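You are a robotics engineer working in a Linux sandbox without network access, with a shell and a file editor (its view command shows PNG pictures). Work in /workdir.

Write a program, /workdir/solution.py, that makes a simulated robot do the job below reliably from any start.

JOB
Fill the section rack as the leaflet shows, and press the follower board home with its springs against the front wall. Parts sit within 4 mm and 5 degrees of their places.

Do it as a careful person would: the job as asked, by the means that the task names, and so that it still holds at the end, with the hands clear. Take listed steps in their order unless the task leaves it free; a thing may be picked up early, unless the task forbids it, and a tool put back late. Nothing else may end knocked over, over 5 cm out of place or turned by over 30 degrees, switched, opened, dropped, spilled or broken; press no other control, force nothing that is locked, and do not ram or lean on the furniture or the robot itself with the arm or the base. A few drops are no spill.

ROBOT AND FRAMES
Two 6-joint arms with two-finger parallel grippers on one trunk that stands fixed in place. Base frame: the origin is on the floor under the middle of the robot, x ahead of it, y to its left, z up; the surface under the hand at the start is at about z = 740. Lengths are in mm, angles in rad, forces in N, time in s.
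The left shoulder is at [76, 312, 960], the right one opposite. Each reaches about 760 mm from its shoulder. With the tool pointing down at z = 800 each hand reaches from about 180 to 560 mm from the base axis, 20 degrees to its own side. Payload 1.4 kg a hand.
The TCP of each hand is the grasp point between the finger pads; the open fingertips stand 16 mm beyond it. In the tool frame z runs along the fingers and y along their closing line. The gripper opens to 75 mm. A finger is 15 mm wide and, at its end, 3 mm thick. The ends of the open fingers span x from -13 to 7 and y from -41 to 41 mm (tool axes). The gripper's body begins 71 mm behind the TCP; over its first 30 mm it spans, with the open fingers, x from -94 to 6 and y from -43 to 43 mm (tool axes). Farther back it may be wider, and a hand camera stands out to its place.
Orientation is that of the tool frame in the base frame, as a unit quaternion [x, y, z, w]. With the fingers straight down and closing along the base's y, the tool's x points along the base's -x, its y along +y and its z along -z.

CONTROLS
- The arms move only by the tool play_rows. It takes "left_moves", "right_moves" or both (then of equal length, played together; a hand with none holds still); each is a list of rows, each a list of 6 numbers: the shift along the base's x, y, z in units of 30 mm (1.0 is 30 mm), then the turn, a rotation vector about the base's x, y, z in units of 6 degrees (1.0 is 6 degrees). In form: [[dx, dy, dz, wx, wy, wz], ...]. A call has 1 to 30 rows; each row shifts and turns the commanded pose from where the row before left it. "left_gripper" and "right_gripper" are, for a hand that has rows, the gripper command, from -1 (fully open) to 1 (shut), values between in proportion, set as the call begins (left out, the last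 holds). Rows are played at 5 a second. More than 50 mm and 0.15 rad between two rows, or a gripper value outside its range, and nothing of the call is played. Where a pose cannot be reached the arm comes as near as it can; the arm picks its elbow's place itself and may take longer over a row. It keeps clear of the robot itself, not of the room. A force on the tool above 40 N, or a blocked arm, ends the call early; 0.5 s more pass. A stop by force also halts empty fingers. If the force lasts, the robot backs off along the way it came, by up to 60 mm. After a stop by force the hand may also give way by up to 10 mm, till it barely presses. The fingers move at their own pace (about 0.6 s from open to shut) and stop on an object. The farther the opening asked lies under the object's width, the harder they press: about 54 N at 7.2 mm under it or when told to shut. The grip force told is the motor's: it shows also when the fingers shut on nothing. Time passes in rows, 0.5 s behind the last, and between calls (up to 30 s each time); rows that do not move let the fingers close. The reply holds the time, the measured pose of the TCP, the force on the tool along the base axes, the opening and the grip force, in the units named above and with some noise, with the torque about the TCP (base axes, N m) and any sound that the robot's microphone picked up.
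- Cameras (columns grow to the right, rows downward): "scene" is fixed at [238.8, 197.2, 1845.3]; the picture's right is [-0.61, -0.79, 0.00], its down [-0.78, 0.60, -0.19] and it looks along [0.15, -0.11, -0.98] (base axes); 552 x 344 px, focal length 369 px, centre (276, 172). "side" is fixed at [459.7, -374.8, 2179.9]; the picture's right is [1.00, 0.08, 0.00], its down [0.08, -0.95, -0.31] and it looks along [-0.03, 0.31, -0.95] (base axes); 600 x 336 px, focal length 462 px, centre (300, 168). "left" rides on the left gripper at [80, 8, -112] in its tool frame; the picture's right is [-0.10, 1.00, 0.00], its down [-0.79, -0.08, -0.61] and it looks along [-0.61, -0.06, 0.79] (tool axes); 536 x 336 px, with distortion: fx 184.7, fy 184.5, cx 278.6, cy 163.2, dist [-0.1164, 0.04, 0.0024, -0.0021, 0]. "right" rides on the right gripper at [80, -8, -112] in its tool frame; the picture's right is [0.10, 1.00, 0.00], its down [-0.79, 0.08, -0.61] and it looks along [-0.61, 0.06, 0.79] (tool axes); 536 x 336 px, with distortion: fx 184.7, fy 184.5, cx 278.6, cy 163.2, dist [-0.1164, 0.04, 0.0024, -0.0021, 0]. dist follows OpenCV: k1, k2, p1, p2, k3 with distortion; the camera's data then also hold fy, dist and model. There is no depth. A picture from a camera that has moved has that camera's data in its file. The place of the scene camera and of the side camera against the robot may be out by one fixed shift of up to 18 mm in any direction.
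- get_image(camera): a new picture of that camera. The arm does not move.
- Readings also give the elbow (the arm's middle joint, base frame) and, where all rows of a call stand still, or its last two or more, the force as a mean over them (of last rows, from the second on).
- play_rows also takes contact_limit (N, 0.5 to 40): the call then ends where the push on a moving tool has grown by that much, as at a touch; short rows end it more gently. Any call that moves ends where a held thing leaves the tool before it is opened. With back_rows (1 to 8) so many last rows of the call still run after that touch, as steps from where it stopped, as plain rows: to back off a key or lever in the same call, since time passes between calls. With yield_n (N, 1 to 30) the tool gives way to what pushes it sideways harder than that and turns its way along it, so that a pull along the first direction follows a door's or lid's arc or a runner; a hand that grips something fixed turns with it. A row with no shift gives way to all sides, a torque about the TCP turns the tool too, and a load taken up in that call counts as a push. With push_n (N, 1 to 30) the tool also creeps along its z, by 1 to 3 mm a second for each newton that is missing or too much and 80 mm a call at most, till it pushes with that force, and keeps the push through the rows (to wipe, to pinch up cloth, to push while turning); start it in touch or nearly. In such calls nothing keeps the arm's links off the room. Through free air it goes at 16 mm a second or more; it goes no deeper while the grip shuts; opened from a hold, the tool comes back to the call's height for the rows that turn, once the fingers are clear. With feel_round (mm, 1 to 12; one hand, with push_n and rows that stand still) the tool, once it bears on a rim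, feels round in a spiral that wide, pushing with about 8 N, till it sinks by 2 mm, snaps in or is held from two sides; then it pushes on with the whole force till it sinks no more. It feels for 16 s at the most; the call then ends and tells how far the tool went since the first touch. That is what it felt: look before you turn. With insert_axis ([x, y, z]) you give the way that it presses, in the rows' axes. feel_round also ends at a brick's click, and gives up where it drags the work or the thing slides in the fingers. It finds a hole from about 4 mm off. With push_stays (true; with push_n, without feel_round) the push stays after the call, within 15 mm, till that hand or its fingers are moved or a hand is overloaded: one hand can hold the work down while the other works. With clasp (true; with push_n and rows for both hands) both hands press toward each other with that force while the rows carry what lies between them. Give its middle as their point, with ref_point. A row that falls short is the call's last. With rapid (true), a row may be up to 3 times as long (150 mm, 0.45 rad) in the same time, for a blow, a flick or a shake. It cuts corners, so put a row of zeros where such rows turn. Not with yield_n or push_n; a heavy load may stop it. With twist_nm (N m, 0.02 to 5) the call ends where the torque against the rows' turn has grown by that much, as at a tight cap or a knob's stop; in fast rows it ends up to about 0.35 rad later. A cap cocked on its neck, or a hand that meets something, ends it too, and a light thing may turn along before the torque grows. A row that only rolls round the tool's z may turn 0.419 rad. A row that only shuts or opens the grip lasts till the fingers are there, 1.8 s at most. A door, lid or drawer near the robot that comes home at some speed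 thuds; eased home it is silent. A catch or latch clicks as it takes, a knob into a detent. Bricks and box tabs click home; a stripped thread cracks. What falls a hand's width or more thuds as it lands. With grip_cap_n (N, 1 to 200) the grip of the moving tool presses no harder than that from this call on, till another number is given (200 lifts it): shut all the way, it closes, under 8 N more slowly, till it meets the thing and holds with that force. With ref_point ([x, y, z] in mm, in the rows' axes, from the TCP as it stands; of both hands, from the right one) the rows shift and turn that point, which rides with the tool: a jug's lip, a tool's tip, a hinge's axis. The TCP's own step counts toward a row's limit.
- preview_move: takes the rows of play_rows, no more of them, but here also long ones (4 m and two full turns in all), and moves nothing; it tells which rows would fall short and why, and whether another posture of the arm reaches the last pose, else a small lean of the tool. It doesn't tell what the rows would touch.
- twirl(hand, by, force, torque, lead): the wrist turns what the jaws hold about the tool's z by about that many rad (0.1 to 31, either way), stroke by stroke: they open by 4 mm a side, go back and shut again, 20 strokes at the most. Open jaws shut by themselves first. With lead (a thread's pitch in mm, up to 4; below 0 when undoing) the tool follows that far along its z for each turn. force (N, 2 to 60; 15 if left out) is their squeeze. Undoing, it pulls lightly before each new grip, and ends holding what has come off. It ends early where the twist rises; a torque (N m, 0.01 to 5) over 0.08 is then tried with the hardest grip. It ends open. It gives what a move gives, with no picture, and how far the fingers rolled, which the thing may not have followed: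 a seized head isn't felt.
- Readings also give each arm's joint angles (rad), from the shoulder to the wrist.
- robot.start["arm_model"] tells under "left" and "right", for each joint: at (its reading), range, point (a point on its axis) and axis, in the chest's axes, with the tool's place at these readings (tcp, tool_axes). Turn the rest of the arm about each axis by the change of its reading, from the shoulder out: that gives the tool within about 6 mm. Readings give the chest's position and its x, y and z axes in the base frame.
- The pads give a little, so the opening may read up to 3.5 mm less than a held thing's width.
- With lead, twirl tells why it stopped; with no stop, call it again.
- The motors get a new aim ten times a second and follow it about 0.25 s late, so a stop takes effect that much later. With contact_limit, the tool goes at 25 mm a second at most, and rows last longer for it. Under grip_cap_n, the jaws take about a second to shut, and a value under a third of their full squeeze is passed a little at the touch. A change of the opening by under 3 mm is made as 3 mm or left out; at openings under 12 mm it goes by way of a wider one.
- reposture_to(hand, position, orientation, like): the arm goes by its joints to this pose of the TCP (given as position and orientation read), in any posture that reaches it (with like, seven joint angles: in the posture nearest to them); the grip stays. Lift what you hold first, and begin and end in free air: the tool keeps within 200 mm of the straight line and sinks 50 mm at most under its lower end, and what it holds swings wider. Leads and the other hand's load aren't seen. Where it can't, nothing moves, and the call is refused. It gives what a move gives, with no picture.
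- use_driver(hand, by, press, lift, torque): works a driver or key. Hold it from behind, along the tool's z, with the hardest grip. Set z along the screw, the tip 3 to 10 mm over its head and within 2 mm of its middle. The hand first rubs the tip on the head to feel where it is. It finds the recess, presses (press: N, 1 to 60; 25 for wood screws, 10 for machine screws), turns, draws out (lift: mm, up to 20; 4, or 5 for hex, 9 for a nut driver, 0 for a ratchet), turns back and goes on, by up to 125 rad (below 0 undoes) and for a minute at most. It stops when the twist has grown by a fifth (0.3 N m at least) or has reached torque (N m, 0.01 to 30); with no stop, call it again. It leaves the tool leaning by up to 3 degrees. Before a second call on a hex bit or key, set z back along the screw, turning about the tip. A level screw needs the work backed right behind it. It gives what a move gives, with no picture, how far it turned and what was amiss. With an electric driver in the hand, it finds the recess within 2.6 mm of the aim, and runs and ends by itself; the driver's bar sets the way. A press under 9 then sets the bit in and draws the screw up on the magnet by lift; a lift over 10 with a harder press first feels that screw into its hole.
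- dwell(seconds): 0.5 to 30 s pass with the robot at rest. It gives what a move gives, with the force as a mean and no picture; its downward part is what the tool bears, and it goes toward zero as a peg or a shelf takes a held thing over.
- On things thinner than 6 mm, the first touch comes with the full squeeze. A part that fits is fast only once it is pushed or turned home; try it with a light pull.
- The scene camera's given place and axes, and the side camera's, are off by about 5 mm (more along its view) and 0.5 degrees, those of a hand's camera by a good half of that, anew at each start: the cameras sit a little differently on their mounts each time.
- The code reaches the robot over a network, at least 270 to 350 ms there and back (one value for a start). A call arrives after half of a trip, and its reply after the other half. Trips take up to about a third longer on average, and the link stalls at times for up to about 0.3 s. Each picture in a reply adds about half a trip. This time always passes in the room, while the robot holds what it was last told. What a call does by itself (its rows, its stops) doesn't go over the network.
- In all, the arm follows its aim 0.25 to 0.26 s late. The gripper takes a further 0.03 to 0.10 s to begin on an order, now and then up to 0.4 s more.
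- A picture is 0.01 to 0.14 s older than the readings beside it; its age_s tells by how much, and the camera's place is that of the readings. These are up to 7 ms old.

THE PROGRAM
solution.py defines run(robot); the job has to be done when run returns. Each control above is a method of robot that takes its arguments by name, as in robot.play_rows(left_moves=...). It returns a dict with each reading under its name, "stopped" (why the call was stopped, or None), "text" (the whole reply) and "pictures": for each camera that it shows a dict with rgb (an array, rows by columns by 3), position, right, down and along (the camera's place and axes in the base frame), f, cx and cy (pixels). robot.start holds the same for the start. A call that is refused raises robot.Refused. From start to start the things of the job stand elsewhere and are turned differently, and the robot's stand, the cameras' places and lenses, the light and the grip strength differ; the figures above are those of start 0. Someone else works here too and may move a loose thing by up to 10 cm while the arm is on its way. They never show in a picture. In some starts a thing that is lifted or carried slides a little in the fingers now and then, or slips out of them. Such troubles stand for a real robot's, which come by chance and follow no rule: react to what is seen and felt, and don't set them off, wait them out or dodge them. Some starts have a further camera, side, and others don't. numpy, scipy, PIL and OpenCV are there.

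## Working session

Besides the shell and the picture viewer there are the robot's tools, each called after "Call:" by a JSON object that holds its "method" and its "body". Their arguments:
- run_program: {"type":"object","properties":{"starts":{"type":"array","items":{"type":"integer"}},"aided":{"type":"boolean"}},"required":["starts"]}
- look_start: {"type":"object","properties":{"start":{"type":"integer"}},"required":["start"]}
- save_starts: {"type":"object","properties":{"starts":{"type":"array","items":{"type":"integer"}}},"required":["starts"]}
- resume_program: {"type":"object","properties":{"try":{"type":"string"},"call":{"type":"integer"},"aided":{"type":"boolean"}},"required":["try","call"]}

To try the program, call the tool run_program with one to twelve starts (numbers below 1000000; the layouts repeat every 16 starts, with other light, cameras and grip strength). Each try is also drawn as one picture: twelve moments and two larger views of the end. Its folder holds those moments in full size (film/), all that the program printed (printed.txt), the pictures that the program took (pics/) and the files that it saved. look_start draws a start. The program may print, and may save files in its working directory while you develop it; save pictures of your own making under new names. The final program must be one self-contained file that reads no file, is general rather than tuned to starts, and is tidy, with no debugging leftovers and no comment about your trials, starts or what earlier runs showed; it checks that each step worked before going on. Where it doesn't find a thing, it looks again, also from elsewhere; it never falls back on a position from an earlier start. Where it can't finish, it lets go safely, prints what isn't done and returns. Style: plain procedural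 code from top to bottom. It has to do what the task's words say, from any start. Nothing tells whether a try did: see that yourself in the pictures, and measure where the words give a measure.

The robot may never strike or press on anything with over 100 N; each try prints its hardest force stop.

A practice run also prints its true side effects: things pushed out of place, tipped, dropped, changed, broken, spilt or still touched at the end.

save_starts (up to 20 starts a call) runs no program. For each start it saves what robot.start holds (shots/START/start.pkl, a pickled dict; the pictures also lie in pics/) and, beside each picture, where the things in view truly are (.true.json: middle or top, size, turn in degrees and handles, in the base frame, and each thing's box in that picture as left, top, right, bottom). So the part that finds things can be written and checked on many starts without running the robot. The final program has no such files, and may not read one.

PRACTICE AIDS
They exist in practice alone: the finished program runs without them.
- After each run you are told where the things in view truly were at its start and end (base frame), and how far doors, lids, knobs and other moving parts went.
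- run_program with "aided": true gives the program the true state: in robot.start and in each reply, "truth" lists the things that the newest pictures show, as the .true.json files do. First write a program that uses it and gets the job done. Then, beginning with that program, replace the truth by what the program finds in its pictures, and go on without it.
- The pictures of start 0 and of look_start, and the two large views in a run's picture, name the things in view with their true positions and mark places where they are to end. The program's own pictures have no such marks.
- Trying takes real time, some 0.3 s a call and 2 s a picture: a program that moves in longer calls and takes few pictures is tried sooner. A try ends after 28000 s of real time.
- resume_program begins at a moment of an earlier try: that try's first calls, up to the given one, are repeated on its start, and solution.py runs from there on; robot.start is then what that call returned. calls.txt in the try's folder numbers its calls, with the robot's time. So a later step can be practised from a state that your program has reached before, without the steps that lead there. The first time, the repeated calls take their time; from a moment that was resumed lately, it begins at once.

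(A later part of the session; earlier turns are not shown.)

```bash
cd /workdir; cat src/60_plan.py
```

```text
# ---------------------------------------------------------------- places and grasps

SEAT = {'section': RACK_FLOOR, 'separator': 16.0, 'follower': RACK_FLOOR}
SEPARATOR_TOP = SEAT['separator'] + HEIGHT['separator']
ROWS = (SLOTS[0] + 25.7, SLOTS[1] + 25.7, SLOTS[2] + 25.7, SLOTS[2] - 25.4)
COLUMNS = (-54.3, 54.3)
# The leaflet's order; the places of one step may be filled in any order.
STEPS = ([('separator', [shift(0, y, SEAT['separator'])]) for y in SLOTS]
         + [('section', [shift(x, y, SEAT['section']) for x in COLUMNS]) for y in ROWS]
         + [('follower', [shift(0, -97.5, SEAT['follower'])])])
TIP = {'section': 5.0, 'separator': 4.0, 'follower': 2.5}


def pinch(x, y, z, heading, lean, tilt=0, depth=0):
    """The tool in a thing's frame, with its fingertips so deep past a point. It leans about its closing line."""
    return shift(x, y, z) @ turn(z=heading) @ turn(x=tilt) @ turn(y=lean) @ DOWN @ shift(z=depth - 16)


def grasp_set(width, grasps):
    poses, costs = zip(*grasps)
    return {'width': width, 'poses': np.array(poses), 'costs': np.array(costs, float)}


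def top_grasps(kind, width, depth, aside, tilts, span):
    """Grasps across a part's top edge that keep the fingers within a span of its middle."""
    grasps = []
    for heading, lean, tilt, along in product((0, 180), range(-35, 36, 5), tilts, (0, -0.5, 0.5, -1, 1)):
        M = pinch(along * aside, 0, HEIGHT[kind] - 1.5, heading, lean, tilt, depth + width / 2 * abs(np.sin(np.radians(tilt))))
        points = apply(M, hand_points(width))
        if np.abs(points[points[:, 2] < HEIGHT[kind] + 3, 0]).max() < span:
            grasps.append((M, (lean / 25) ** 2 + (tilt / 9) ** 2 + 0.7 * along ** 2))
    return grasp_set(width, grasps)


def wall_grasps():
    """Grasps on a side wall of a section, slanting down into either face, with the inner finger clear of rails and comb."""
    grasps, lying = [], shift(z=TABLE)
    for x, s, lean in product((-52.5, 52.5), (1, -1), range(36, 73, 6)):
        M = pinch(x, -13, 52, 90 * s, -lean * s)
        if clearance(apply(lying @ LIES['lying section'][0] @ M, hand_points(21)), [('lying section', lying)]) > 3:
            grasps += [(turn(z=face) @ M, 3 + ((lean - 50) / 20) ** 2) for face in (0, 180)]
    return grasp_set(3.0, grasps)


# The frames of a fallen section in which a rail is its top.
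LIES = {'leaning section': [np.eye(4)],
        'lying section': [turn(z=angle) @ shift(0, -54, 24) @ turn(x=-90) for angle in (0, 180)],
        'tipped section': [turn(z=angle) @ shift(-54, 0, 54) @ turn(y=90) for angle in (0, 180)]}
TOPS = {'section': top_grasps('section', 2 * NOTCH, 17, 15, (0, -5, 5, -10, 10, -18, 18), 29),
        'separator': top_grasps('separator', 2.0, 20, 50, (0,), 110),
        'follower': top_grasps('follower', 10.0, 12, 25, (0,), 55),
        'tipped section': top_grasps('tipped section', 48.0, 10, 15, (0, -10, 10), 40),
        'lying section': grasp_set(3.0, [(turn(z=side) @ pinch(52.5, 0, rim - 1.5, heading, lean, 0, 14), (lean / 25) ** 2)
                                         for side, rim in zip((0, 90, 180, 270), (48, 24 + NOTCH) * 2)
                                         for heading, lean in product((90, -90), range(-30, 31, 15))])}
TOPS['leaning section'] = TOPS['section']
# In the rack there is room for the fingertips only.
NIPS = dict(TOPS, section=top_grasps('section', 2 * NOTCH, 8, 15, (0, -5, 5, -10, 10), 29))
WALLS = wall_grasps()
SHOULDERS = grasp_set(48.0, [(turn(z=end) @ pinch(52.5, 0, 95, 90 - 90 * s, lean * s, 0, 12), 2 + ((lean - 45) / 20) ** 2)
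                             for end, s, lean in product((0, 180), (1, -1), range(25, 66, 10))])
ENDS = grasp_set(10.0, [(turn(z=end) @ pinch(x, 0, HEIGHT['follower'] - 1.5, 90 - 90 * s, lean * s, 0, 15), (x / 50) ** 2)
                        for end, s, x, lean in product((0, 180), (1, -1), (90, 96), (45, 55))])
# The middles of the rack's rims, each with its y toward the inside.
RIM_FRAMES = [turn(z=side) @ shift(0, -out, RACK_HEIGHT) for side, out in ((0, 119.5), (90, 115), (180, 119.5), (270, 115))]
RIMS = grasp_set(11.5, [(rim @ pinch(0, 0, 0, heading, lean, 0, 18), (lean / 20) ** 2)
                        for rim, heading, lean in product(RIM_FRAMES, (0, 180), (0, -15, 15))])
PUSHES = grasp_set(75.0, [(pinch(0, -14, 0, heading, lean, 0, 15), (lean / 20) ** 2)
                          for heading, lean in product((90, -90), (0, -10, 10))])


def posed(kind, place, x, y, height, tip_x=0.0, tip_y=0.0):
    """A pose beside a place in the rack, tipped about the rack's axes, with its lowest corner at a height."""
    M = turn(x=tip_x) @ turn(y=tip_y)
    low = apply(M, foot_points(kind))[:, 2].min()
    return shift(place[0, 3] + x, place[1, 3] + y, height - low) @ M @ pose(place[:3, :3])


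def neighbours(W, place):
    return [t for t in placed(W) if t['place'][1, 3] == place[1, 3] and t['place'][0, 3] != place[0, 3]]


def low_end(W, hand, place):
    """The sign of the rack's x at the end that goes in first: the one at a neighbour, or at a side wall, or the nearer one."""
    x = -place[0, 3] if neighbours(W, place) else place[0, 3]
    return np.sign(x or apply(inverse(rack_of(W)['pose']), [shoulder(hand)])[0, 0])


def arrival(W, hand, kind, place):
    return posed(kind, place, 0, 0, RACK_HEIGHT + 20, 0, TIP[kind] * low_end(W, hand, place))


def open_places(W, places):
    return [M for M in places if not any(np.allclose(M[:3, 3], t['place'][:3, 3]) for t in placed(W))]


# ---------------------------------------------------------------- choosing what to do
# A way is a thing, a hand, a grasp and a goal, with a cost that grows as the arm loses its sureness.

def strain(W, hand, tools, bent):
    """The cost of being near a joint's end or the body, or of an elbow bent by less than so many degrees, at the worst pose."""
    q = joints_for(hand, W['cal'][hand], np.array(tools))
    spare, elbow, room = np.degrees(slack(q).min(0)), np.degrees(q[..., 2].min(0)), body_room(hand, q).min(0)
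    cost = 0.6 * np.maximum(0, 9 - spare) + (np.maximum(0, bent - elbow) / 8) ** 2 + 0.2 * np.maximum(0, 20 - room)
    return np.where((spare > 2.5) & (room > 2), cost, np.inf)


def picking(W, hand, tools):
    return strain(W, hand, [tools, tools @ shift(z=-40), shift(z=25) @ tools], 48)


def placing(W, rack, hand, kind, place, grasps):
    poses = [place, arrival(W, hand, kind, place), posed(kind, place, 0, 0, SEPARATOR_TOP)]
    poses += [posed(kind, place, 0, 0, SEPARATOR_TOP, 8)] * (kind == 'section')
    return strain(W, hand, [rack @ M @ grasps for M in poses], 62)


def spins(kind, places):
    return [place @ turn(z=angle) for place in places for angle in ((0,) if kind == 'follower' else (0, 180))]


def solids_but(W, thing):
    return [(t['kind'], t['pose']) for t in W['things'] if t is not thing and not t['hand']]


def best_of(costs, count):
    return [k for k in np.argsort(costs)[:count] if np.isfinite(costs[k])]


def has_room(W, way, M):
    """Whether the open hand and the wrist can come down to the grasp on the thing at M, and leave it again."""
    at, solids = M @ way['grasp'], solids_but(W, way['thing'])
    tools = np.array([at, at @ shift(z=-20), at @ shift(z=-40), shift(z=30) @ at @ shift(z=-40)])
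    return (clearance(apply(tools, [-WRIST_TO_TCP]), solids).min() > WRIST_RADIUS
            and clearance(apply(tools, hand_points(way['width'] + way['spare'])), solids).min() > way['spare'] / 3 - 4)


def ways_with(thing, hand, grasps, costs, count, spare=18, **more):
    """The cheapest ways to take a thing with one of a set of grasps, the fingers opened so much wider than it."""
    return [dict(more, cost=costs[k], thing=thing, hand=hand, grasp=grasps['poses'][k], width=grasps['width'], spare=spare)
            for k in best_of(costs, count)]


def cheapest(ways):
    return sorted(ways, key=lambda way: way['cost'])


def picks(W, thing):
    """Ways to take a loose part that have room."""
    kind, ways = thing['kind'], []
    sets = [TOPS[kind]] * int(thing['pose'][2, 2] > 0.75)
    if kind == 'section':
        sets.append(SHOULDERS if abs(thing['pose'][2, 0]) > 0.7 else WALLS)
    for hand, grasps in product(free_hands(W), sets):
        costs = grasps['costs'] + picking(W, hand, thing['pose'] @ grasps['poses'])
        roomy = ways_with(thing, hand, grasps, costs, 24) + ways_with(thing, hand, grasps, costs + 3, 24, 10)
        ways += list(islice((way for way in roomy if has_room(W, way, thing['pose'])), 8))
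    return ways


def release_height(W, thing, place, grasp, opening, tip=0):
    """The lowest height in the rack at which the fingers have room to let go of a part, or None."""
    heights = np.arange(place[2, 3], 36)
    tools = np.array([rack_of(W)['pose'] @ posed(thing['kind'], place, 0, 0, height, tip) @ grasp for height in heights])
    fits = clearance(apply(tools, hand_points(opening)), solids_but(W, thing)) > 1
    return heights[fits.argmax()] if fits.any() else None


def ways_in(W, rack, kind, places, count):
    """The cheapest ways to bring a loose part of a kind to one of the places."""
    things, grasps, ways = loose(W, kind), TOPS[kind], []
    for hand in HANDS:
        taking = [grasps['costs'] + picking(W, hand, thing['pose'] @ grasps['poses']) for thing in things]
        for place in spins(kind, places):
            put = placing(W, rack, hand, kind, place, grasps['poses'])
            for thing, pick in zip(things, taking):
                ways += ways_with(thing, hand, grasps, pick + put, count, goal=place)
    return cheapest(ways)


def best_way_in(W, kind, places):
    for way in ways_in(W, rack_of(W)['pose'], kind, places, 12):
        if (has_room(W, way, way['thing']['pose'])
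                and release_height(W, way['thing'], way['goal'], way['grasp'], way['width'] + 4) is not None):
            return way
    return None


def best_place(W, thing, places):
    """The (cost, place) that suits the hold on a thing best."""
    rack, kind, hold = rack_of(W)['pose'], thing['kind'], inverse(thing['pose'])
    return min(((placing(W, rack, thing['hand'], kind, M, hold), M) for M in spins(kind, places)), key=lambda pair: pair[0])


def easiest_hold(W, rack, kind, places, hands=HANDS):
    """The (cost, hand, grasp) that suits one of the places best, wherever the part may come from."""
    grasps = TOPS[kind]
    holds = [(grasps['costs'] + placing(W, rack, hand, kind, place, grasps['poses']), hand)
             for hand, place in product(hands, places)]
    costs, hand = min(holds, key=lambda hold: hold[0].min())
    return costs.min(), hand, grasps['poses'][costs.argmin()]


def free_spots(W, thing, keep_out):
    """Poses on the known part of the table where a thing stands well clear of everything else, and the toll to get there."""
    (low, high), M = W['table'], thing['home'] if thing['hand'] else thing['pose']
    spots = np.array([shift(*p) for p in grid(low[0], high[0], low[1], high[1], TABLE, TABLE)])
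    spots = (spots[:, None] @ about(2, np.radians(yaw_of(M) + np.arange(0, 360, 15)))).reshape(-1, 4, 4)
    feet = apply(spots, foot_points(thing['kind']))
    borne = apply(spots, foot_points(thing['kind']) * [0.6, 0.6, 1])[..., :2]
    free = ((borne > low) & (borne < high)).all((1, 2))
    for solid in solids_but(W, thing) + W['stands'] + keep_out:
        free[free] = gap(feet[free], *solid) > 18
    spots = spots[free]
    return spots, np.linalg.norm(spots[:, :3, 3] - M[:3, 3], axis=1) / 150 + (3 - (spots * M)[:, :3, :3].sum((1, 2))) / 2


def best_move(W, things, keep_out, next_hold=None):
    """The cheapest way to stand one of the things on a free spot, from which a hand can take it with a next grasp."""
    ways = []
    for thing in things:
        spots, toll = free_spots(W, thing, keep_out)
        if next_hold:
            toll = toll + 2 * picking(W, next_hold[0], spots @ next_hold[1])
        spots, toll = spots[best_of(toll, 5000)], toll[best_of(toll, 5000)]
        for way in picks(W, thing):
            costs = way['cost'] + toll + picking(W, way['hand'], spots @ way['grasp'])
            ways += [dict(way, cost=costs[n], goal=spots[n]) for n in best_of(costs, 500)]
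    for way in cheapest(ways):
        if all(has_room(W, dict(way, grasp=grasp, spare=18), way['goal']) for grasp in [way['grasp'], *(next_hold or ())[1:]]):
            return way
    return None


def best_spot(W, thing):
    """A free spot for a held section, not the same one each time, or None."""
    spots, toll = free_spots(W, thing, [])
    way = {'thing': thing, 'grasp': inverse(thing['pose']), 'width': thing['width'], 'spare': 18}
    costs = toll + picking(W, thing['hand'], spots @ way['grasp']) + W['random'].uniform(0, 1, len(spots))
    return next((spots[n] for n in best_of(costs, 500) if has_room(W, way, spots[n])), None)


def best_righting(W, things):
    """The cheapest way to stand a fallen one of the things up, or else to lay it where a slanting hand can do so."""
    ways, fallen = [], [thing for thing in things if thing['kind'] in LIES]
    for thing, lie in [(thing, lie) for thing in fallen for lie in LIES[thing['kind']]]:
        trial = fork(W)
        section = trial['things'][W['things'].index(thing)]
        section.update(kind='section', pose=thing['pose'] @ lie)
        way = best_move(trial, [section], [])
        ways += [dict(way, thing=thing, lie=lie)] if way else []
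    for thing, hand in product([] if ways else fallen, HANDS):
        slanting = LIES[thing['kind']][0] @ (SHOULDERS if thing['kind'] == 'tipped section' else WALLS)['poses']
        way = best_move(W, [thing], [], (hand, slanting[np.abs(slanting[:, 2, 2] + 0.7).argmin()]))
        ways += [way] if way else []
    return min(ways, key=lambda way: way['cost'], default=None)


def best_takeover(W, thing, giver, hold, places):
    """The cheapest way for the other hand to take a board, at a spot in the air, that the giver has in a hold."""
    hand, kind, grasps, ways = other(giver), thing['kind'], TOPS[thing['kind']], []
    spots = np.array([shift(*p) for p in grid(240, 440, -160, 160, CEILING + 15, CEILING + 15)])
    spots = (spots[:, None] @ about(2, np.radians(range(0, 360, 15)))).reshape(-1, 4, 4)
    giving, points = picking(W, giver, spots @ hold), hand_points(grasps['width'] + 18)
    room = cKDTree(apply(hold, points)).query(apply(grasps['poses'], points))[0].min(1)
    for place in spins(kind, places):
        costs = grasps['costs'] + placing(W, rack_of(W)['pose'], hand, kind, place, grasps['poses'])
        for way in ways_with(thing, hand, grasps, np.where(room > 35, costs + 100 / (room + 1), np.inf), 6):
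            toll = giving + picking(W, hand, spots @ way['grasp'])
            ways += [dict(way, cost=way['cost'] + toll[n], goal=spots[n]) for n in best_of(toll, 1)]
    return min(ways, key=lambda way: way['cost'], default=None)


def best_offer(W, thing, places):
    """The cheapest way to take the follower by an end, so that the other hand can take it over."""
    ways = []
    for hand in HANDS:
        for way in ways_with(thing, hand, ENDS, ENDS['costs'] + picking(W, hand, thing['pose'] @ ENDS['poses']), 24):
            taking = has_room(W, way, thing['pose']) and best_takeover(W, thing, hand, way['grasp'], places)
            ways += [dict(way, cost=way['cost'] + taking['cost'], goal=taking['goal'])] if taking else []
    return min(ways, key=lambda way: way['cost'], default=None)


def best_regrasp(W, thing):
    """The cheapest way to take a part in the rack by its top again. Little play for the fingertips counts against it."""
    grasps, ways = NIPS[thing['kind']], []
    for hand, spare in product(HANDS, (3.5, 6, 10)):
        costs = grasps['costs'] + sum(picking(W, hand, M @ grasps['poses'])
                                      for M in (thing['pose'], rack_of(W)['pose'] @ thing['place']))
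        points = hand_points(grasps['width'] + spare)
        tips = apply(thing['pose'] @ grasps['poses'], points[points[:, 2] > 10])
        play = np.clip(clearance(tips, solids_but(W, thing)), 0.1, spare / 2)
        ways += ways_with(thing, hand, grasps, costs + 10 / play + W['random'].uniform(0, 1, len(costs)), 20, spare)
    return next((way for way in cheapest(ways) if has_room(W, way, thing['pose'])), None)


def in_the_way(W, goal):
    """The ground that the rack sweeps on its way to a goal, and the loose things that it would hit or shut in."""
    swept, trial, blockers = [('rack', M) for M in between(rack_of(W)['pose'], goal, 20)], fork(W), []
    rack_of(trial)['pose'] = goal
    for thing, copy in zip(loose(W), loose(trial)):
        gaps = [gap(apply(thing['pose'], foot_points(thing['kind'])), *solid) for solid in swept]
        if min(gaps) < 7 or (gaps[-1] < 40 and not any(way['cost'] < 8 for way in picks(trial, copy)) and picks(W, thing)):
            blockers.append(thing)
    return swept, blockers


def rack_cost(W, rack):
    """What it costs to fill the open places with the rack at a pose."""
    costs = []
    for kind, places in STEPS:
        for place in open_places(W, places) if loose(W, kind) else []:
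            left, right = (min(easiest_hold(W, rack, kind, [place], [hand])[0], 20) for hand in HANDS)
            if kind == 'section':
                costs.append(0.9 * min(left, right) + 0.1 * max(left, right))
            else:
                ways = ways_in(W, rack, kind, [place], 1)
                costs.append(ways[0]['cost'] if ways else min(left, right) + (5 if kind == 'follower' else 30))
    return max(costs, default=0) + 0.1 * sum(costs)


def best_rack_move(W):
    """The way to drag the rack that pays best, or None if it may stay. Sections may be in that way."""
    rack, grasps = rack_of(W), RIMS
    best, least = None, rack_cost(W, rack['pose']) - 1
    for dx, dy in product(range(0, -161, -20), range(-60, 61, 20)):
        goal = shift(dx, dy) @ rack['pose']
        cost = np.hypot(dx, dy) / 35
        if cost < least and apply(goal, foot_points('rack'))[:, 0].min() > max(W['table'][0][0] - 30, 215):
            cost += rack_cost(W, goal)
            blockers = in_the_way(W, goal)[1] if cost < least else []
            cost += sum(1.5 if t['kind'] == 'section' else np.inf for t in blockers)
            if cost < least:
                best, least = goal, cost
    ways = []
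    for hand in free_hands(W) if best is not None else []:
        costs = grasps['costs'] + sum(picking(W, hand, M @ grasps['poses']) for M in (rack['pose'], best))
        # a pull from the front keeps the rack straight
        costs += (rack['pose'] @ grasps['poses'])[:, 0, 3] / 50
        ways += ways_with(rack, hand, grasps, costs, 10, goal=best)
    return next((way for way in cheapest(ways) if has_room(W, way, rack['pose'])), None)


def best_push(W, home):
    """The way to push the rack square to one of its nearer walls until it is just short of its home, or None if it is near."""
    rack, ways = rack_of(W), []
    rims = [rim for rim in RIM_FRAMES if (rack['pose'] @ rim)[0, 1] > -0.5]
    distances = [(home - rack['pose'])[:, 3] @ (rack['pose'] @ rim)[:, 1] for rim in rims]
    distance, rim = max(distances), rims[np.argmax(distances)]
    if distance < 25:
        return None
    goal, grasps = rack['pose'] @ shift(*rim[:3, 1] * distance), dict(PUSHES, poses=rim @ PUSHES['poses'])
    for hand in HANDS:
        costs = grasps['costs'] + sum(picking(W, hand, M @ grasps['poses']) for M in (rack['pose'], goal))
        ways += ways_with(rack, hand, grasps, costs, 1, goal=goal, clear=shift(*rim[:3, 1] * -10))
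    need(ways, 'no hand can push the rack back')
    return cheapest(ways)[0]
```

```bash
cd /workdir; cat src/80_job.py src/50_paths.py
```

```text
# ---------------------------------------------------------------- the job

# The left camera's places and what it looks at; the right one's are their mirror images.
LOOKOUTS = (((220, 380, 1100), (420, 400, 800)), ((170, 300, 1090), (290, 150, 790)), ((230, 200, 1110), (430, 20, 830)),
            ((330, 280, 1060), (450, 20, 830)), ((330, 480, 1060), (460, 280, 800)), ((230, 520, 1070), (430, 500, 800)),
            ((340, 170, 1050), (560, 220, 800)), ((300, 240, 1060), (450, 430, 790)), ((210, 150, 1070), (310, 330, 790)))


def survey(W, stray):
    """Views of the whole table by the free hands, from places that stray from the lookouts by up to so much."""
    views = []
    for hand in free_hands(W):
        set_grip(W, hand, 75)
        for lookout in LOOKOUTS:
            eye, target = (np.array(lookout) + W['random'].uniform(-stray, stray, (2, 3)) * [1, 1, 0]) * [1, SIDE[hand], 1]
            if is_in_reach(W, hand, aim(W, hand, eye, target)):
                travel(W, hand, aim(W, hand, eye, target), CEILING + 32)
                views.append(snap(W, hand))
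        park(W, hand)
    return views


def note_table(W):
    """The stands stay where the boards were found. The table reaches as far as things stand on it, and on at its ends.

    Its back is left to the leaflet."""
    W['stands'] = [('stand', t['pose']) for t in loose(W) if t['kind'] in ('separator', 'follower')]
    feet = np.concatenate([apply(M, foot_points(kind))[:, :2] for kind, M in solids_but(W, None)])
    W['table'] = feet.min(0) - [0, 160], np.array([rack_of(W)['pose'][0, 3] + 90, feet[:, 1].max() + 160])


def take_stock(W):
    """Find the rack and, if both hands are free, the loose parts."""
    views = []
    for stray in (0, 30, 45):
        views += survey(W, stray)
        found = find_rack_again(W, views) if W['things'] else find_rack(W, views)
        if found and (len(free_hands(W)) < 2 or find_parts(W, views)):
            break
    need(found, 'the rack is not to be found')
    if 'table' not in W:
        note_table(W)


def clear_rack(W):
    """A section that has fallen upright into an open cell stays there. Any other on the rack is stood on the table."""
    for thing in loose(W, 'leaning section') if len(placed(W)) >= len(SLOTS) else []:
        M = in_rack(W, thing)
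        cells = [place for kind, places in STEPS if kind == 'section' for place in spins(kind, open_places(W, places))]
        place = min(cells, key=lambda place: apart('section', M, place))
        if (np.abs(untwist(inverse(place) @ M)) < spread_of(60, 25, 30, 15, 15, 15)).all():
            thing.update(kind='section', place=place)
            W['row'] = place[1, 3]
    while things := [t for t in loose(W) if gap([middle_of(t['kind'], t['pose'])], 'rack', rack_of(W)['pose']) < 20]:
        way = best_righting(W, things)
        need(way, 'a section lies on the rack and cannot be taken')
        move(W, way)


def bring_rack_near(W):
    """Drag the rack to where the arms are sure of its far places; sections in its way are moved aside first."""
    for _ in range(6):
        way = best_rack_move(W)
        if way is None:
            return
        swept, blockers = in_the_way(W, way['goal'])
        if blockers:
            aside = best_move(W, blockers, swept)
            need(aside, 'there is no room to bring the rack nearer')
            move(W, aside)
        else:
            drag(W, way)


def pick_up(W, kind, places):
    """Pick up a part for one of the places. A section that can't be held well for them is first stood up or elsewhere."""
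    rack = rack_of(W)['pose']
    least, hand, grasp = easiest_hold(W, rack, kind, places)
    way = best_way_in(W, kind, places)
    for _ in range(4 * (kind == 'section')):
        if way and way['cost'] < least + 5:
            break
        aside = best_move(W, loose(W, kind), [], (hand, grasp))
        if not aside and not way:
            aside = best_move(W, loose(W, kind), [], (other(hand), grasp)) or best_righting(W, loose(W))
        if not aside:
            break
        move(W, aside)
        way = best_way_in(W, kind, places)
    need(loose(W, kind), f'a {kind} is missing or cannot be stood up')
    if way:
        goal = rack @ arrival(W, way['hand'], kind, way['goal'])
    else:
        way = best_offer(W, loose(W, kind)[0], places) if kind == 'follower' else None
        need(way, f'no {kind} can be brought to its place')
        goal = way['goal']
    make_room(W, way, goal)
    grab(W, way)
    lift(W, way)


def fetch(W, kind, places):
    """Get a part into a hand that can bring it to one of the places. Returns the part and its place."""
    if len(free_hands(W)) == 2:
        pick_up(W, kind, places)
    else:
        park(W, free_hands(W)[0])
    thing = next(t for t in W['things'] if t['hand'])
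    if kind != 'section' and best_place(W, thing, places)[0] == np.inf:
        way = best_takeover(W, thing, thing['hand'], inverse(thing['pose']), places)
        if way:
            hand_over(W, way)
    return thing, best_place(W, thing, places)[1]


def check_parts(W):
    """Bring both cameras to the rack and see to its newest parts."""
    for hand in HANDS:
        watch(W, hand, [tool_of(W, other(hand))])
    seat_parts(W)


def fill_rack(W):
    if placed(W) and len(free_hands(W)) == 2:
        check_parts(W)
    for kind, places in STEPS:
        while open_places(W, places):
            insert(W, *fetch(W, kind, open_places(W, places)))
            seat_parts(W)


def take_rack_back(W):
    """Push the filled rack back to where it stood, and see that its parts still sit."""
    rack = rack_of(W)
    for _ in range(5):
        way = best_push(W, rack.get('home', rack['pose']))
        if way is None:
            return
        push(W, way)
        check_parts(W)
    raise Trouble('the rack does not go back to its place')


def clear_hands(W):
    """Let go of all but a part that is still safely carried, and draw the hands back."""
    for hand in HANDS:
        thing = held_by(W, hand)
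        if thing and thing['place'] is not None:
            let_go(W, hand, thing['width'] + 5, rack_of(W)['pose'] @ thing['place'], PLAY[thing['kind']])
        elif thing and not is_gripping(W, hand, thing['width']):
            forget(W, [thing])
        elif not thing and W['reading'][hand + '_grasp_force'] > 5:
            set_grip(W, hand, W['opening'][hand] + 8)
        M = tool_of(W, hand)
        if hand in free_hands(W) and M[2, 3] < ceiling_for(W, hand, M) + 20 and is_in_reach(W, hand, M @ shift(z=-40)):
            back_off(W, hand)
    for hand in sorted(HANDS, key=lambda hand: -SIDE[hand] * tool_of(W, hand)[1, 3]):
        park(W, hand)
        anchor(W, hand)


def put_back(W, boards):
    """Stand a held section on the table and, if told, a held board in its stand."""
    for thing in [t for t in W['things'] if t['hand']]:
        if thing['kind'].endswith('section'):
            spot = best_spot(W, thing)
            need(spot is not None, 'there is no free spot for a section')
            set_down(W, thing, spot)
        elif boards:
            set_down(W, thing, thing['home'])


def put_back_by_touch(W):
    """Lower what is still held until it bears on something, at the spot that it came from, and let it go."""
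    for hand in set(HANDS) - set(free_hands(W)):
        thing = held_by(W, hand)
        travel(W, hand, true_tool(hand, W['cal'][hand], way_down(W, thing, thing['home'])[0]))
        read(W, W['robot'].play_rows(**{hand + '_moves': [[0, 0, -0.2, 0, 0, 0]] * 25}, contact_limit=15))
        W['command'][hand] = forward(hand, W['joints'][hand])
        let_go(W, hand, 75, thing['home'], standing(thing['kind'], 10, 5))


def work(W):
    """Returns None if the job is done, or else why not. It is given up when several fresh looks bring it no further."""
    progress, reason = [], None
    while progress.count(len(placed(W))) < 4:
        progress.append(len(placed(W)))
        try:
            clear_hands(W)
            take_stock(W)
            put_back(W, boards=False)
            clear_rack(W)
            bring_rack_near(W)
            fill_rack(W)
            take_rack_back(W)
            return None
        except (Trouble, W['robot'].Refused) as trouble:
            reason = str(trouble)
            print(f'Taking a fresh look, since {reason}.')
    return reason


def run(robot):
    W = new_world(robot)
    reason = work(W)
    for attempt in range(4):
        try:
            if attempt > 1:
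                put_back_by_touch(W)
            clear_hands(W)
            put_back(W, boards=True)
            clear_hands(W)
            break
        except (Trouble, robot.Refused) as trouble:
            print(f'The hands are not clear yet, since {trouble}.')
    if reason is not None:
        left_out = [kind for kind, places in STEPS for _ in open_places(W, places)]
        print(f"Not done, since {reason}. Still to go in: {', '.join(left_out) or 'nothing'}.")


# ---------------------------------------------------------------- ways through the air

CEILING = TABLE + RACK_HEIGHT
MARGIN = np.radians(2.5)


def carried_points(W, hand):
    thing = held_by(W, hand)
    load = [apply(thing['pose'], thing_points(thing['kind']))] if thing else []
    return np.concatenate([hand_points(W['opening'][hand])] + load)


def joint_steps(a, b, step=0.07):
    n = int(np.abs((b - a) * [1, 1, 0.8, 0.6, 0.6, 0.5]).max() / step) + 1
    return a + (b - a) * np.arange(1, n + 1)[:, None] / n


def raised(W, hand, q, points, height):
    """The same arm with its shoulder raised until all points are above a height."""
    q = q.copy()
    for _ in range(8):
        short = height - apply(true_tool(hand, W['cal'][hand], q), points)[..., 2].min(-1)
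        q[..., 1] -= np.maximum(short, 0) / 500
    return q


def way_up(W, hand, start, height):
    """Motor angles that lift the hand's or its load's lowest point straight up, leaning outward where the wrist needs it."""
    points, M = carried_points(W, hand), start
    low = apply(M, points)
    low = low[low[:, 2] < low[:, 2].min() + 8].mean(0)
    out = np.r_[low[:2] - shoulder(hand)[:2], 0]
    axis = np.cross(out / np.linalg.norm(out), [0, 0, 1])
    path, lean = [joints_for(hand, W['cal'][hand], start)], 0.0
    while apply(M, points)[:, 2].min() < height:
        for lean in np.arange(lean, 40):
            M = shift(*low + [0, 0, 12 * len(path)]) @ turn(*axis * lean) @ shift(*-low) @ start
            q = joints_for(hand, W['cal'][hand], M)
            if slack(q) > min(MARGIN, slack(path[0])):
                break
        else:
            break
        path.append(q)
    return path


def is_in_reach(W, hand, M):
    q = joints_for(hand, W['cal'][hand], M)
    return slack(q) > 0 and body_room(hand, q) > -5


def ceiling_for(W, hand, M):
    """How high things reach on a hand's way to M. A lost section may lie on the rack.

    The other hand's load counts where the way begins or ends at it."""
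    things, load = loose(W), held_by(W, other(hand))
    if load and gap(np.array([tool_of(W, hand), M])[:, :3, 3], load['kind'], pose_of(W, load)) < 60:
        things.append(load)
    tops = [apply(pose_of(W, t), thing_points(t['kind']))[:, 2].max() for t in things]
    return max([CEILING + 65 * (missing(W, 'section') > 0)] + tops)


def travel(W, hand, M, floor=TABLE):
    """Take the hand, with what it holds, over everything on the table and down to M, but not below a floor."""
    need(is_in_reach(W, hand, M), f'a pose is out of the {hand} arm\'s reach')
    points, ceiling = carried_points(W, hand), ceiling_for(W, hand, M)
    goal = raised(W, hand, joints_for(hand, W['cal'][hand], M), points, floor)
    path = way_up(W, hand, tool_of(W, hand), ceiling + 12)[1:]
    start = path[-1] if path else W['joints'][hand]
    over = raised(W, hand, np.r_[[start], joint_steps(start, goal)], points, ceiling + 32)
    path += list(joint_steps(start, over[0], 0.04)) + list(over) + [over[-1]] + list(joint_steps(over[-1], goal, 0.025))
    follow(W, hand, np.array(path))


def aim(W, hand, eye, target):
    """The tool's pose that has its camera at the eye and the target in the free part of the picture."""
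    d = np.subtract(target, eye)
    M = turn(z=np.degrees(np.arctan2(d[1], d[0]))) @ turn(y=20 - np.degrees(np.arctan2(np.hypot(d[0], d[1]), -d[2]))) @ DOWN
    return shift(*(eye - apply(M, [W['mount'][hand][:3, 3]])[0])) @ M


def park(W, hand):
    s = SIDE[hand]
    travel(W, hand, aim(W, hand, (220, 380 * s, 1100), (420, 400 * s, 800)), CEILING + 32)


def watch(W, hand, busy):
    """Take the idle hand to where its camera shows the rack from the side, clear of the other hand's poses."""
    middle = apply(rack_of(W)['pose'], [(0, 0, 130)])[0]
    room = cKDTree(apply(np.array(busy), carried_points(W, other(hand))).reshape(-1, 3))
    for aside in (220, 260, 300, 350, 400, 460) * (hand in free_hands(W)):
        goal = aim(W, hand, (max(middle[0] - 200, 190), middle[1] + aside * SIDE[hand], 1060), middle)
        if is_in_reach(W, hand, goal) and room.query(apply(goal, hand_points(75)))[0].min() > 90:
            if error_to(W, hand, goal) > 20:
                travel(W, hand, goal)
                set_grip(W, hand, 75)
            return
    park(W, hand)
```

```bash
cd /workdir; cat src/65_handle.py src/40_motion.py
```

```text
# ---------------------------------------------------------------- looking and holding

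PINCH = shift(z=8)
# How a thing may have slid and swung between the fingers, the small slides first.
SLIDES = np.array([PINCH @ shift(x, 0, z) @ turn(y=angle) @ inverse(PINCH)
                   for x, z, angle in product(sorted(range(-36, 37, 3), key=abs), range(-9, 19, 3), np.arange(-27, 28, 1.5))])


def refit(W, views, wanted, wide=False, slide=np.eye(4)):
    """The merit and the estimate that views give if the wanted things have moved a little, or widely, or slid."""
    trial = fork(W)
    rack, things = rack_of(trial), []
    moved_to(trial, rack, rack['pose'], (4 if wide else 1) * spread_of(1, 1, 0, 0, 0, 0.3))
    for thing, copy in zip(W['things'], trial['things']):
        if thing in wanted and thing['hand']:
            # boards stay square to the pads
            give = {'follower': 0.5, 'separator': 0.1}.get(thing['kind'], 1)
            copy['pose'] = slide @ copy['pose']
            unsettle(trial, [copy], PINCH, (3 if wide else 1) * spread_of(1, 0.2 * give, 1, 0.7 * give, 1, 0.4 * give))
        elif thing in wanted and copy is not rack and (thing['kind'] == 'section' or thing not in placed(W)):
            unsettle(trial, [copy], copy['pose'], (4 if wide else 1) * spread_of(2.5, 2.5, 0, 0, 0, 1.5))
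        # separators in their stand are too easily taken for one another
        if thing in wanted or thing['kind'] != 'separator' or thing not in loose(W):
            things.append(copy)
    return update(trial, views, things, 14 if wide else len(views)), trial


def estimate(W, views, wanted, thorough):
    """Of the small, the wide and the sliding moves of the wanted things, take that which fits the views best."""
    score, first = refit(W, views, wanted)
    results = [(score + 10, first)]
    copies = [(thing, copy) for thing, copy in zip(W['things'], first['things']) if thing in wanted]
    for thing, copy in copies:
        if thing['hand'] and (len(views) > 1 or thing['kind'] == 'section'):
            slides = SLIDES if thorough or not is_seen(copy, 0.6) else SLIDES[:len(SLIDES) // 5]
            for slide in slides[likeliest(first, views, thing['kind'], tool_of(first, thing['hand']) @ slides @ thing['pose'])]:
                if apart(thing['kind'], slide @ thing['pose'], copy['pose']) > 2.5:
                    results.append(refit(W, views, wanted, slide=slide))
    if not all(is_seen(copy, 0.62) for _, copy in copies):
        results.append(refit(W, views, wanted, wide=True))
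    adopt(W, max(results, key=lambda result: result[0])[1])


def look(W, hands, *wanted, thorough=False):
    """Take pictures into the estimate; they must show the wanted things."""
    estimate(W, [snap(W, hand) for hand in hands], wanted, thorough)
    for thing in wanted:
        need(is_seen(thing, 0.58 if thing['kind'] == 'rack' else 0.47), f"the {thing['kind']} is not where it should be")


def is_gripping(W, hand, width):
    return max(0.45, width - 6) < W['opening'][hand] < width + 2.5


def grab(W, way):
    """Find the thing from close by and shut the fingers on it."""
    hand, thing, grasp = way['hand'], way['thing'], way['grasp']
    travel(W, hand, pose_of(W, thing) @ grasp @ shift(z=-40), CEILING - 30 * (grasp[2, 2] > -0.7))
    set_grip(W, hand, way['width'] + way['spare'])
    look(W, HANDS if thing['hand'] else [hand], thing)
    at = pose_of(W, thing) @ grasp
    settle(W, hand, at @ shift(z=-25), 3)
    if way['spare'] < 10:
        settle(W, hand, at @ shift(z=-14), 0.9)
        go_through(W, hand, [at], 2)
    settle(W, hand, at, 1.3)
    set_grip(W, hand, 0)
    need(is_gripping(W, hand, way['width']), f"the fingers have missed the {thing['kind']}")


def note_grip(W, way):
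    """The fingers centre a thing and turn it square to them, but a section can rock on its thin rail."""
    hand, thing, rail = way['hand'], way['thing'], way['width'] > 30
    off = untwist(inverse(tool_of(W, hand)) @ pose_of(W, thing) @ way['grasp'] @ PINCH) - untwist(PINCH)
    thing.update(hand=hand, width=way['width'])
    put_at(W, thing, PINCH @ twist(off * [1, 0, 1, rail, 1, 0]) @ inverse(way['grasp'] @ PINCH),
           spread_of(1.5, 0.5, 1.5, 2 if rail else 0.25, 1.5, 0.3), PINCH)


def lift(W, way):
    """Lift the grabbed thing a little and see how it lies in the hand."""
    hand, thing = way['hand'], way['thing']
    thing['home'] = thing['pose']
    note_grip(W, way)
    go_through(W, hand, [shift(z=25) @ tool_of(W, hand)])
    need(is_gripping(W, hand, way['width']), f"the {thing['kind']} has slipped out")
    look(W, [hand], thing)


def let_go(W, hand, opening, M, spread):
    """Open the fingers and note that the held thing stands at about M."""
    thing = held_by(W, hand)
    follow(W, hand, [W['joints'][hand]])
    set_grip(W, hand, opening)
    thing['hand'] = None
    put_at(W, thing, M, spread)


def back_off(W, hand):
    go_through(W, hand, [tool_of(W, hand) @ shift(z=-40)])


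def marks_of(thing):
    """Marks on the tool by which a held thing is steered: the ends of its foot and a point above."""
    x = HALF[thing['kind']][0]
    return apply(thing['pose'], [(x, 0, 0), (-x, 0, 0), (0, 0, 40)])


def way_down(W, thing, spot):
    return way_up(W, thing['hand'], shift(z=12) @ spot @ inverse(thing['pose']), CEILING + 12)[::-1]


def set_down(W, thing, spot):
    """Stand the held thing on a spot of the table."""
    hand = thing['hand']
    travel(W, hand, true_tool(hand, W['cal'][hand], way_down(W, thing, spot)[0]))
    look(W, HANDS, thing, thorough=True)
    follow(W, hand, way_down(W, thing, spot), learn=True)
    look(W, HANDS, thing)
    settle(W, hand, shift(z=8) @ spot @ inverse(thing['pose']), 1.5, marks_of(thing))
    follow(W, hand, [nodded(hand, W['joints'][hand], mm) for mm in (3, 6, 9, 12, 14)])
    let_go(W, hand, thing['width'] + 16, upright(pose_of(W, thing), spot[2, 3]), standing(thing['kind'], 2, 1))
    back_off(W, hand)
    look(W, [hand], thing)


def make_room(W, way, goal):
    """Take the idle hand out of the way that the other will go, to a thing and on to its goal."""
    at, to = way['thing']['pose'] @ way['grasp'], goal @ way['grasp']
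    ends = [tool_of(W, way['hand']), shift(z=40) @ at, at, shift(z=140) @ at, shift(z=40) @ to, to]
    watch(W, other(way['hand']), ends[:1] + [M for A, B in zip(ends, ends[1:]) for M in between(A, B, 40)])


def drag(W, way):
    """Slide the rack over the table to its goal."""
    hand, rack = way['hand'], way['thing']
    make_room(W, way, way['goal'])
    grab(W, way)
    rack.setdefault('home', rack['pose'])
    hold = inverse(rack['pose']) @ tool_of(W, hand)
    go_through(W, hand, [shift(z=2) @ M @ hold for M in (rack['pose'], way['goal'])] + [way['goal'] @ hold], 6)
    follow(W, hand, [W['joints'][hand]])
    set_grip(W, hand, way['width'] + 18)
    moved_to(W, rack, upright(tool_of(W, hand) @ inverse(hold), TABLE), standing('rack', 3, 2))
    back_off(W, hand)
    look(W, [hand], rack)


def push(W, way):
    """Push the rack over the table to its goal, with the open fingers against the outside of a wall."""
    hand, rack, clear = way['hand'], way['thing'], way['clear'] @ way['grasp']
    make_room(W, way, way['goal'])
    travel(W, hand, shift(z=40) @ rack['pose'] @ clear)
    set_grip(W, hand, way['width'])
    look(W, HANDS, rack)
    settle(W, hand, rack['pose'] @ clear, 3)
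    shove(W, hand, way['goal'] @ way['grasp'])
    gone = (tool_of(W, hand) - rack['pose'] @ way['grasp'])[:2, 3]
    moved_to(W, rack, shift(*gone) @ rack['pose'], standing('rack', 5, 3))
    go_through(W, hand, [rack['pose'] @ clear, shift(z=40) @ rack['pose'] @ clear], 6)
    look(W, HANDS, rack)


def move(W, way):
    """Stand a part on another spot of the table; a fallen section is turned upright on the way."""
    thing, lie = way['thing'], way.get('lie', np.eye(4))
    as_found = dict(way, grasp=lie @ way['grasp'])
    make_room(W, as_found, shift(z=140) @ way['goal'] @ inverse(lie))
    grab(W, as_found)
    if 'lie' in way:
        thing.update(kind='section', pose=thing['pose'] @ lie)
    lift(W, way)
    set_down(W, thing, way['goal'])


def hand_over(W, way):
    """Hold a board up in the air and let the other hand take it."""
    taker, thing = way['hand'], way['thing']
    giver = other(taker)
    park(W, taker)
    travel(W, giver, way['goal'] @ inverse(thing['pose']))
    need(is_gripping(W, giver, way['width']), f"the {thing['kind']} has slipped out")
    look(W, [giver], thing, thorough=True)
    grab(W, way)
    note_grip(W, way)
    set_grip(W, giver, way['width'] + 18)
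    back_off(W, giver)
    park(W, giver)
    need(is_gripping(W, taker, way['width']), f"the {thing['kind']} has slipped out")
    look(W, [taker], thing)


def nodded(hand, q, mm):
    """Motor angles with the shoulder alone lowered so that the tool sinks by so much."""
    reach = np.linalg.norm((forward(hand, q)[:3, 3] - shoulder(hand))[:2]) - 20
    return q + [0, mm / reach, 0, 0, 0, 0]


# ---------------------------------------------------------------- moving
# A joint moves only once its command leads it by a friction band. Each move adds that lead, and
# learns from where the joint came to rest.

BAND = np.radians([0.45, 0.75, 0.55, 0.8, 0.7, 0.8])
BAND_PER_LOAD = np.radians([0.8, 0.6, 0.0])
SCATTER = np.radians([0.07, 0.14, 0.17, 0.17, 0.1, 0.1])
JOINT_SETS = [[j for j in range(6) if bits >> j & 1] for bits in range(1, 64)]
TIP_MARKS = np.array([(40, 0, 10), (-40, 0, 10), (0, 0, -30)], float)


def read(W, reply):
    """Take in a reply. The coarse joint readings are sharpened by the fine reading of the tool's place."""
    W['reading'] = reply
    for hand in HANDS:
        q = np.delete(reply[hand + '_joint angles'], 2)
        places = forward(hand, q + np.eye(7, 6, -1) * 1e-4)[:, :3, 3]
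        J = (places[1:] - places[0]).T / 1e-4
        W['joints'][hand] = q + J.T @ np.linalg.solve(J @ J.T + 1e4 * np.eye(3), reply[hand + '_position'] - places[0])
        W['opening'][hand] = reply[hand + '_gripper_width']


def new_world(robot):
    W = {'robot': robot, 'joints': {}, 'opening': {}, 'things': [], 'random': np.random.default_rng(0),
         'cal': {hand: np.zeros(len(ARM_SPREAD)) for hand in HANDS}, 'cov': np.diag(np.tile(ARM_SPREAD, 2) ** 2),
         'lead': {hand: np.zeros((2, 6)) for hand in HANDS}}
    for cal in W['cal'].values():
        cal[SAG], cal[BASE] = np.radians([0.4, -0.1, 0.6]), spread_of(0, 0, 0, 0, -0.5, 0)
    read(W, robot.start)
    W['trimmed_at'] = dict(W['joints'])
    W['command'] = {hand: forward(hand, W['joints'][hand]) for hand in HANDS}
    W['mount'] = {hand: inverse(W['command'][hand]) @ camera_of(robot.start['pictures'][hand]) for hand in HANDS}
    return W


def lead_for(W, hand, q, way):
    """What to add to the command of joints that go up (1), down (-1) or are to rest (0)."""
    band = BAND.copy()
    band[1:4] += BAND_PER_LOAD * np.abs(loads(q))
    down, up = W['lead'][hand]
    return way * band + np.where(way > 0, up, np.where(way < 0, down, (up + down) / 2))


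def play(W, hand, commands):
    """Send joint commands as rows."""
    rows, last = [], W['command'][hand]
    for M in forward(hand, np.clip(commands, Q_LOW + 0.004, Q_HIGH - 0.004)):
        for step in between(last, M, 29.0 if np.linalg.norm(M[:3, 3] - last[:3, 3]) < 49 else 25.0):
            # the robot takes rows to 0.1 mm and 0.0001 rad
            moved = np.round(step[:3, 3] - last[:3, 3], 1)
            turned = np.round(untwist(step @ inverse(last))[3:], 4)
            rows.append(np.r_[moved / 30, np.degrees(turned) / 6].tolist())
            last = pose(twist(np.r_[0, 0, 0, turned])[:3, :3] @ last[:3, :3], last[:3, 3] + moved)
    for first in range(0, len(rows), 30):
        reply = W['robot'].play_rows(**{hand + '_moves': rows[first:first + 30]})
        read(W, reply)
        W['command'][hand] = forward(hand, W['joints'][hand])
        need(not reply['stopped'], f"the {hand} arm has been stopped ({reply['stopped']})")
        need('out of reach' not in reply['text'], f'the {hand} arm has fallen short')
    W['command'][hand] = last


def anchor(W, hand):
    """Rows count from the last commanded pose, which a stop leaves unsure. This sets it anew."""
    M = forward(hand, W['joints'][hand])
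    read(W, W['robot'].reposture_to(hand=hand, position=M[:3, 3].tolist(), like=list(W['reading'][hand + '_joint angles']),
                                    orientation=Rotation.from_matrix(M[:3, :3]).as_quat().tolist()))
    W['command'][hand] = M


def follow(W, hand, path, learn=False):
    """Lead the joints along a path of motor angles, one row each."""
    held, way, commands = W['joints'][hand], np.zeros(6), []
    for q in path:
        moving = np.abs(q - held) > 0.0006
        way, held = np.where(moving, np.sign(q - held), way), np.where(moving, q, held)
        commands.append(q + lead_for(W, hand, q, way))
    goal = path[-1]
    play(W, hand, np.array(commands + [commands[-1]] * 3 + [goal + lead_for(W, hand, goal, np.zeros(6))]))
    if learn:
        missed = np.clip(goal - W['joints'][hand], -0.01, 0.01) * [way < 0, way > 0]
        W['lead'][hand] = np.clip(W['lead'][hand] + 0.6 * missed, -0.02, 0.02)


def go_through(W, hand, tools, step=15.0, learn=False):
    """Take the tool in straight lines through poses."""
    tools = [tool_of(W, hand)] + tools
    path = joints_for(hand, W['cal'][hand], np.concatenate([between(A, B, step) for A, B in zip(tools, tools[1:])]))
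    need(slack(path).min() > -0.02, f'a pose is out of the {hand} arm\'s reach')
    follow(W, hand, path, learn)


def shove(W, hand, goal):
    """Take the tool to a goal against a load, giving the soft joints more lead as they trail, and relax there."""
    lag = np.zeros(6)
    for q in joints_for(hand, W['cal'][hand], between(tool_of(W, hand), goal, 8)):
        follow(W, hand, [q + lag])
        lag = np.clip(0.8 * lag + 0.8 * (q - W['joints'][hand]), -0.3, 0.3)
    follow(W, hand, [W['joints'][hand]])


def misses(M, goal, marks):
    """The ways (mm) that marks on the tool have to go from M to the goal; height counts half."""
    return (apply(goal, marks) - apply(M, marks)) * [1, 1, 0.5]


def error_to(W, hand, goal, marks=TIP_MARKS):
    return np.linalg.norm(misses(tool_of(W, hand), goal, marks), axis=1).max()


def nudge(W, hand, goal, marks):
    """Motor angles that bring the marks near the goal by moving few joints."""
    q, here = W['joints'][hand], tool_of(W, hand)
    miss = misses(here, goal, marks).ravel()
    J = misses(here, true_tool(hand, W['cal'][hand], q + np.eye(6) * 1e-4), marks).reshape(6, -1).T / 1e-4
    nudges = [(np.inf, q)]
    for joints in JOINT_SETS:
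        dq = np.zeros(6)
        dq[joints] = np.linalg.solve(J[:, joints].T @ J[:, joints] + 400 * np.eye(len(joints)), J[:, joints].T @ miss)
        if slack(q + dq) > 0:
            nudges.append((((miss - J @ dq) ** 2).sum() + 0.3 * ((J * SCATTER)[:, joints] ** 2).sum(), q + dq))
    return min(nudges, key=lambda result: result[0])[1]


def settle(W, hand, goal, within, marks=TIP_MARKS, hops=True):
    """Bring marks on the tool to where they are at the goal. Where it sticks, it may hop."""
    for attempt in range(12):
        error = error_to(W, hand, goal, marks)
        if error < within:
            return
        if hops and error > 3.5 and attempt % 4 == 3:
            go_through(W, hand, [shift(z=9) @ tool_of(W, hand), shift(z=9) @ goal, shift(z=3) @ goal], 5)
        elif error > 6:
            go_through(W, hand, [goal], learn=True)
        else:
            follow(W, hand, [nudge(W, hand, goal, marks)], learn=True)
    need(error_to(W, hand, goal, marks) < 5, f'the {hand} hand does not come to its goal')


def set_grip(W, hand, opening):
    read(W, W['robot'].play_rows(**{hand + '_moves': [[0] * 6] * 5, hand + '_gripper': max(-1.0, 1 - opening / 37.5)}))


def snap(W, hand):
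    return make_view(W, hand, W['robot'].get_image(camera=hand)['pictures'][hand])
```

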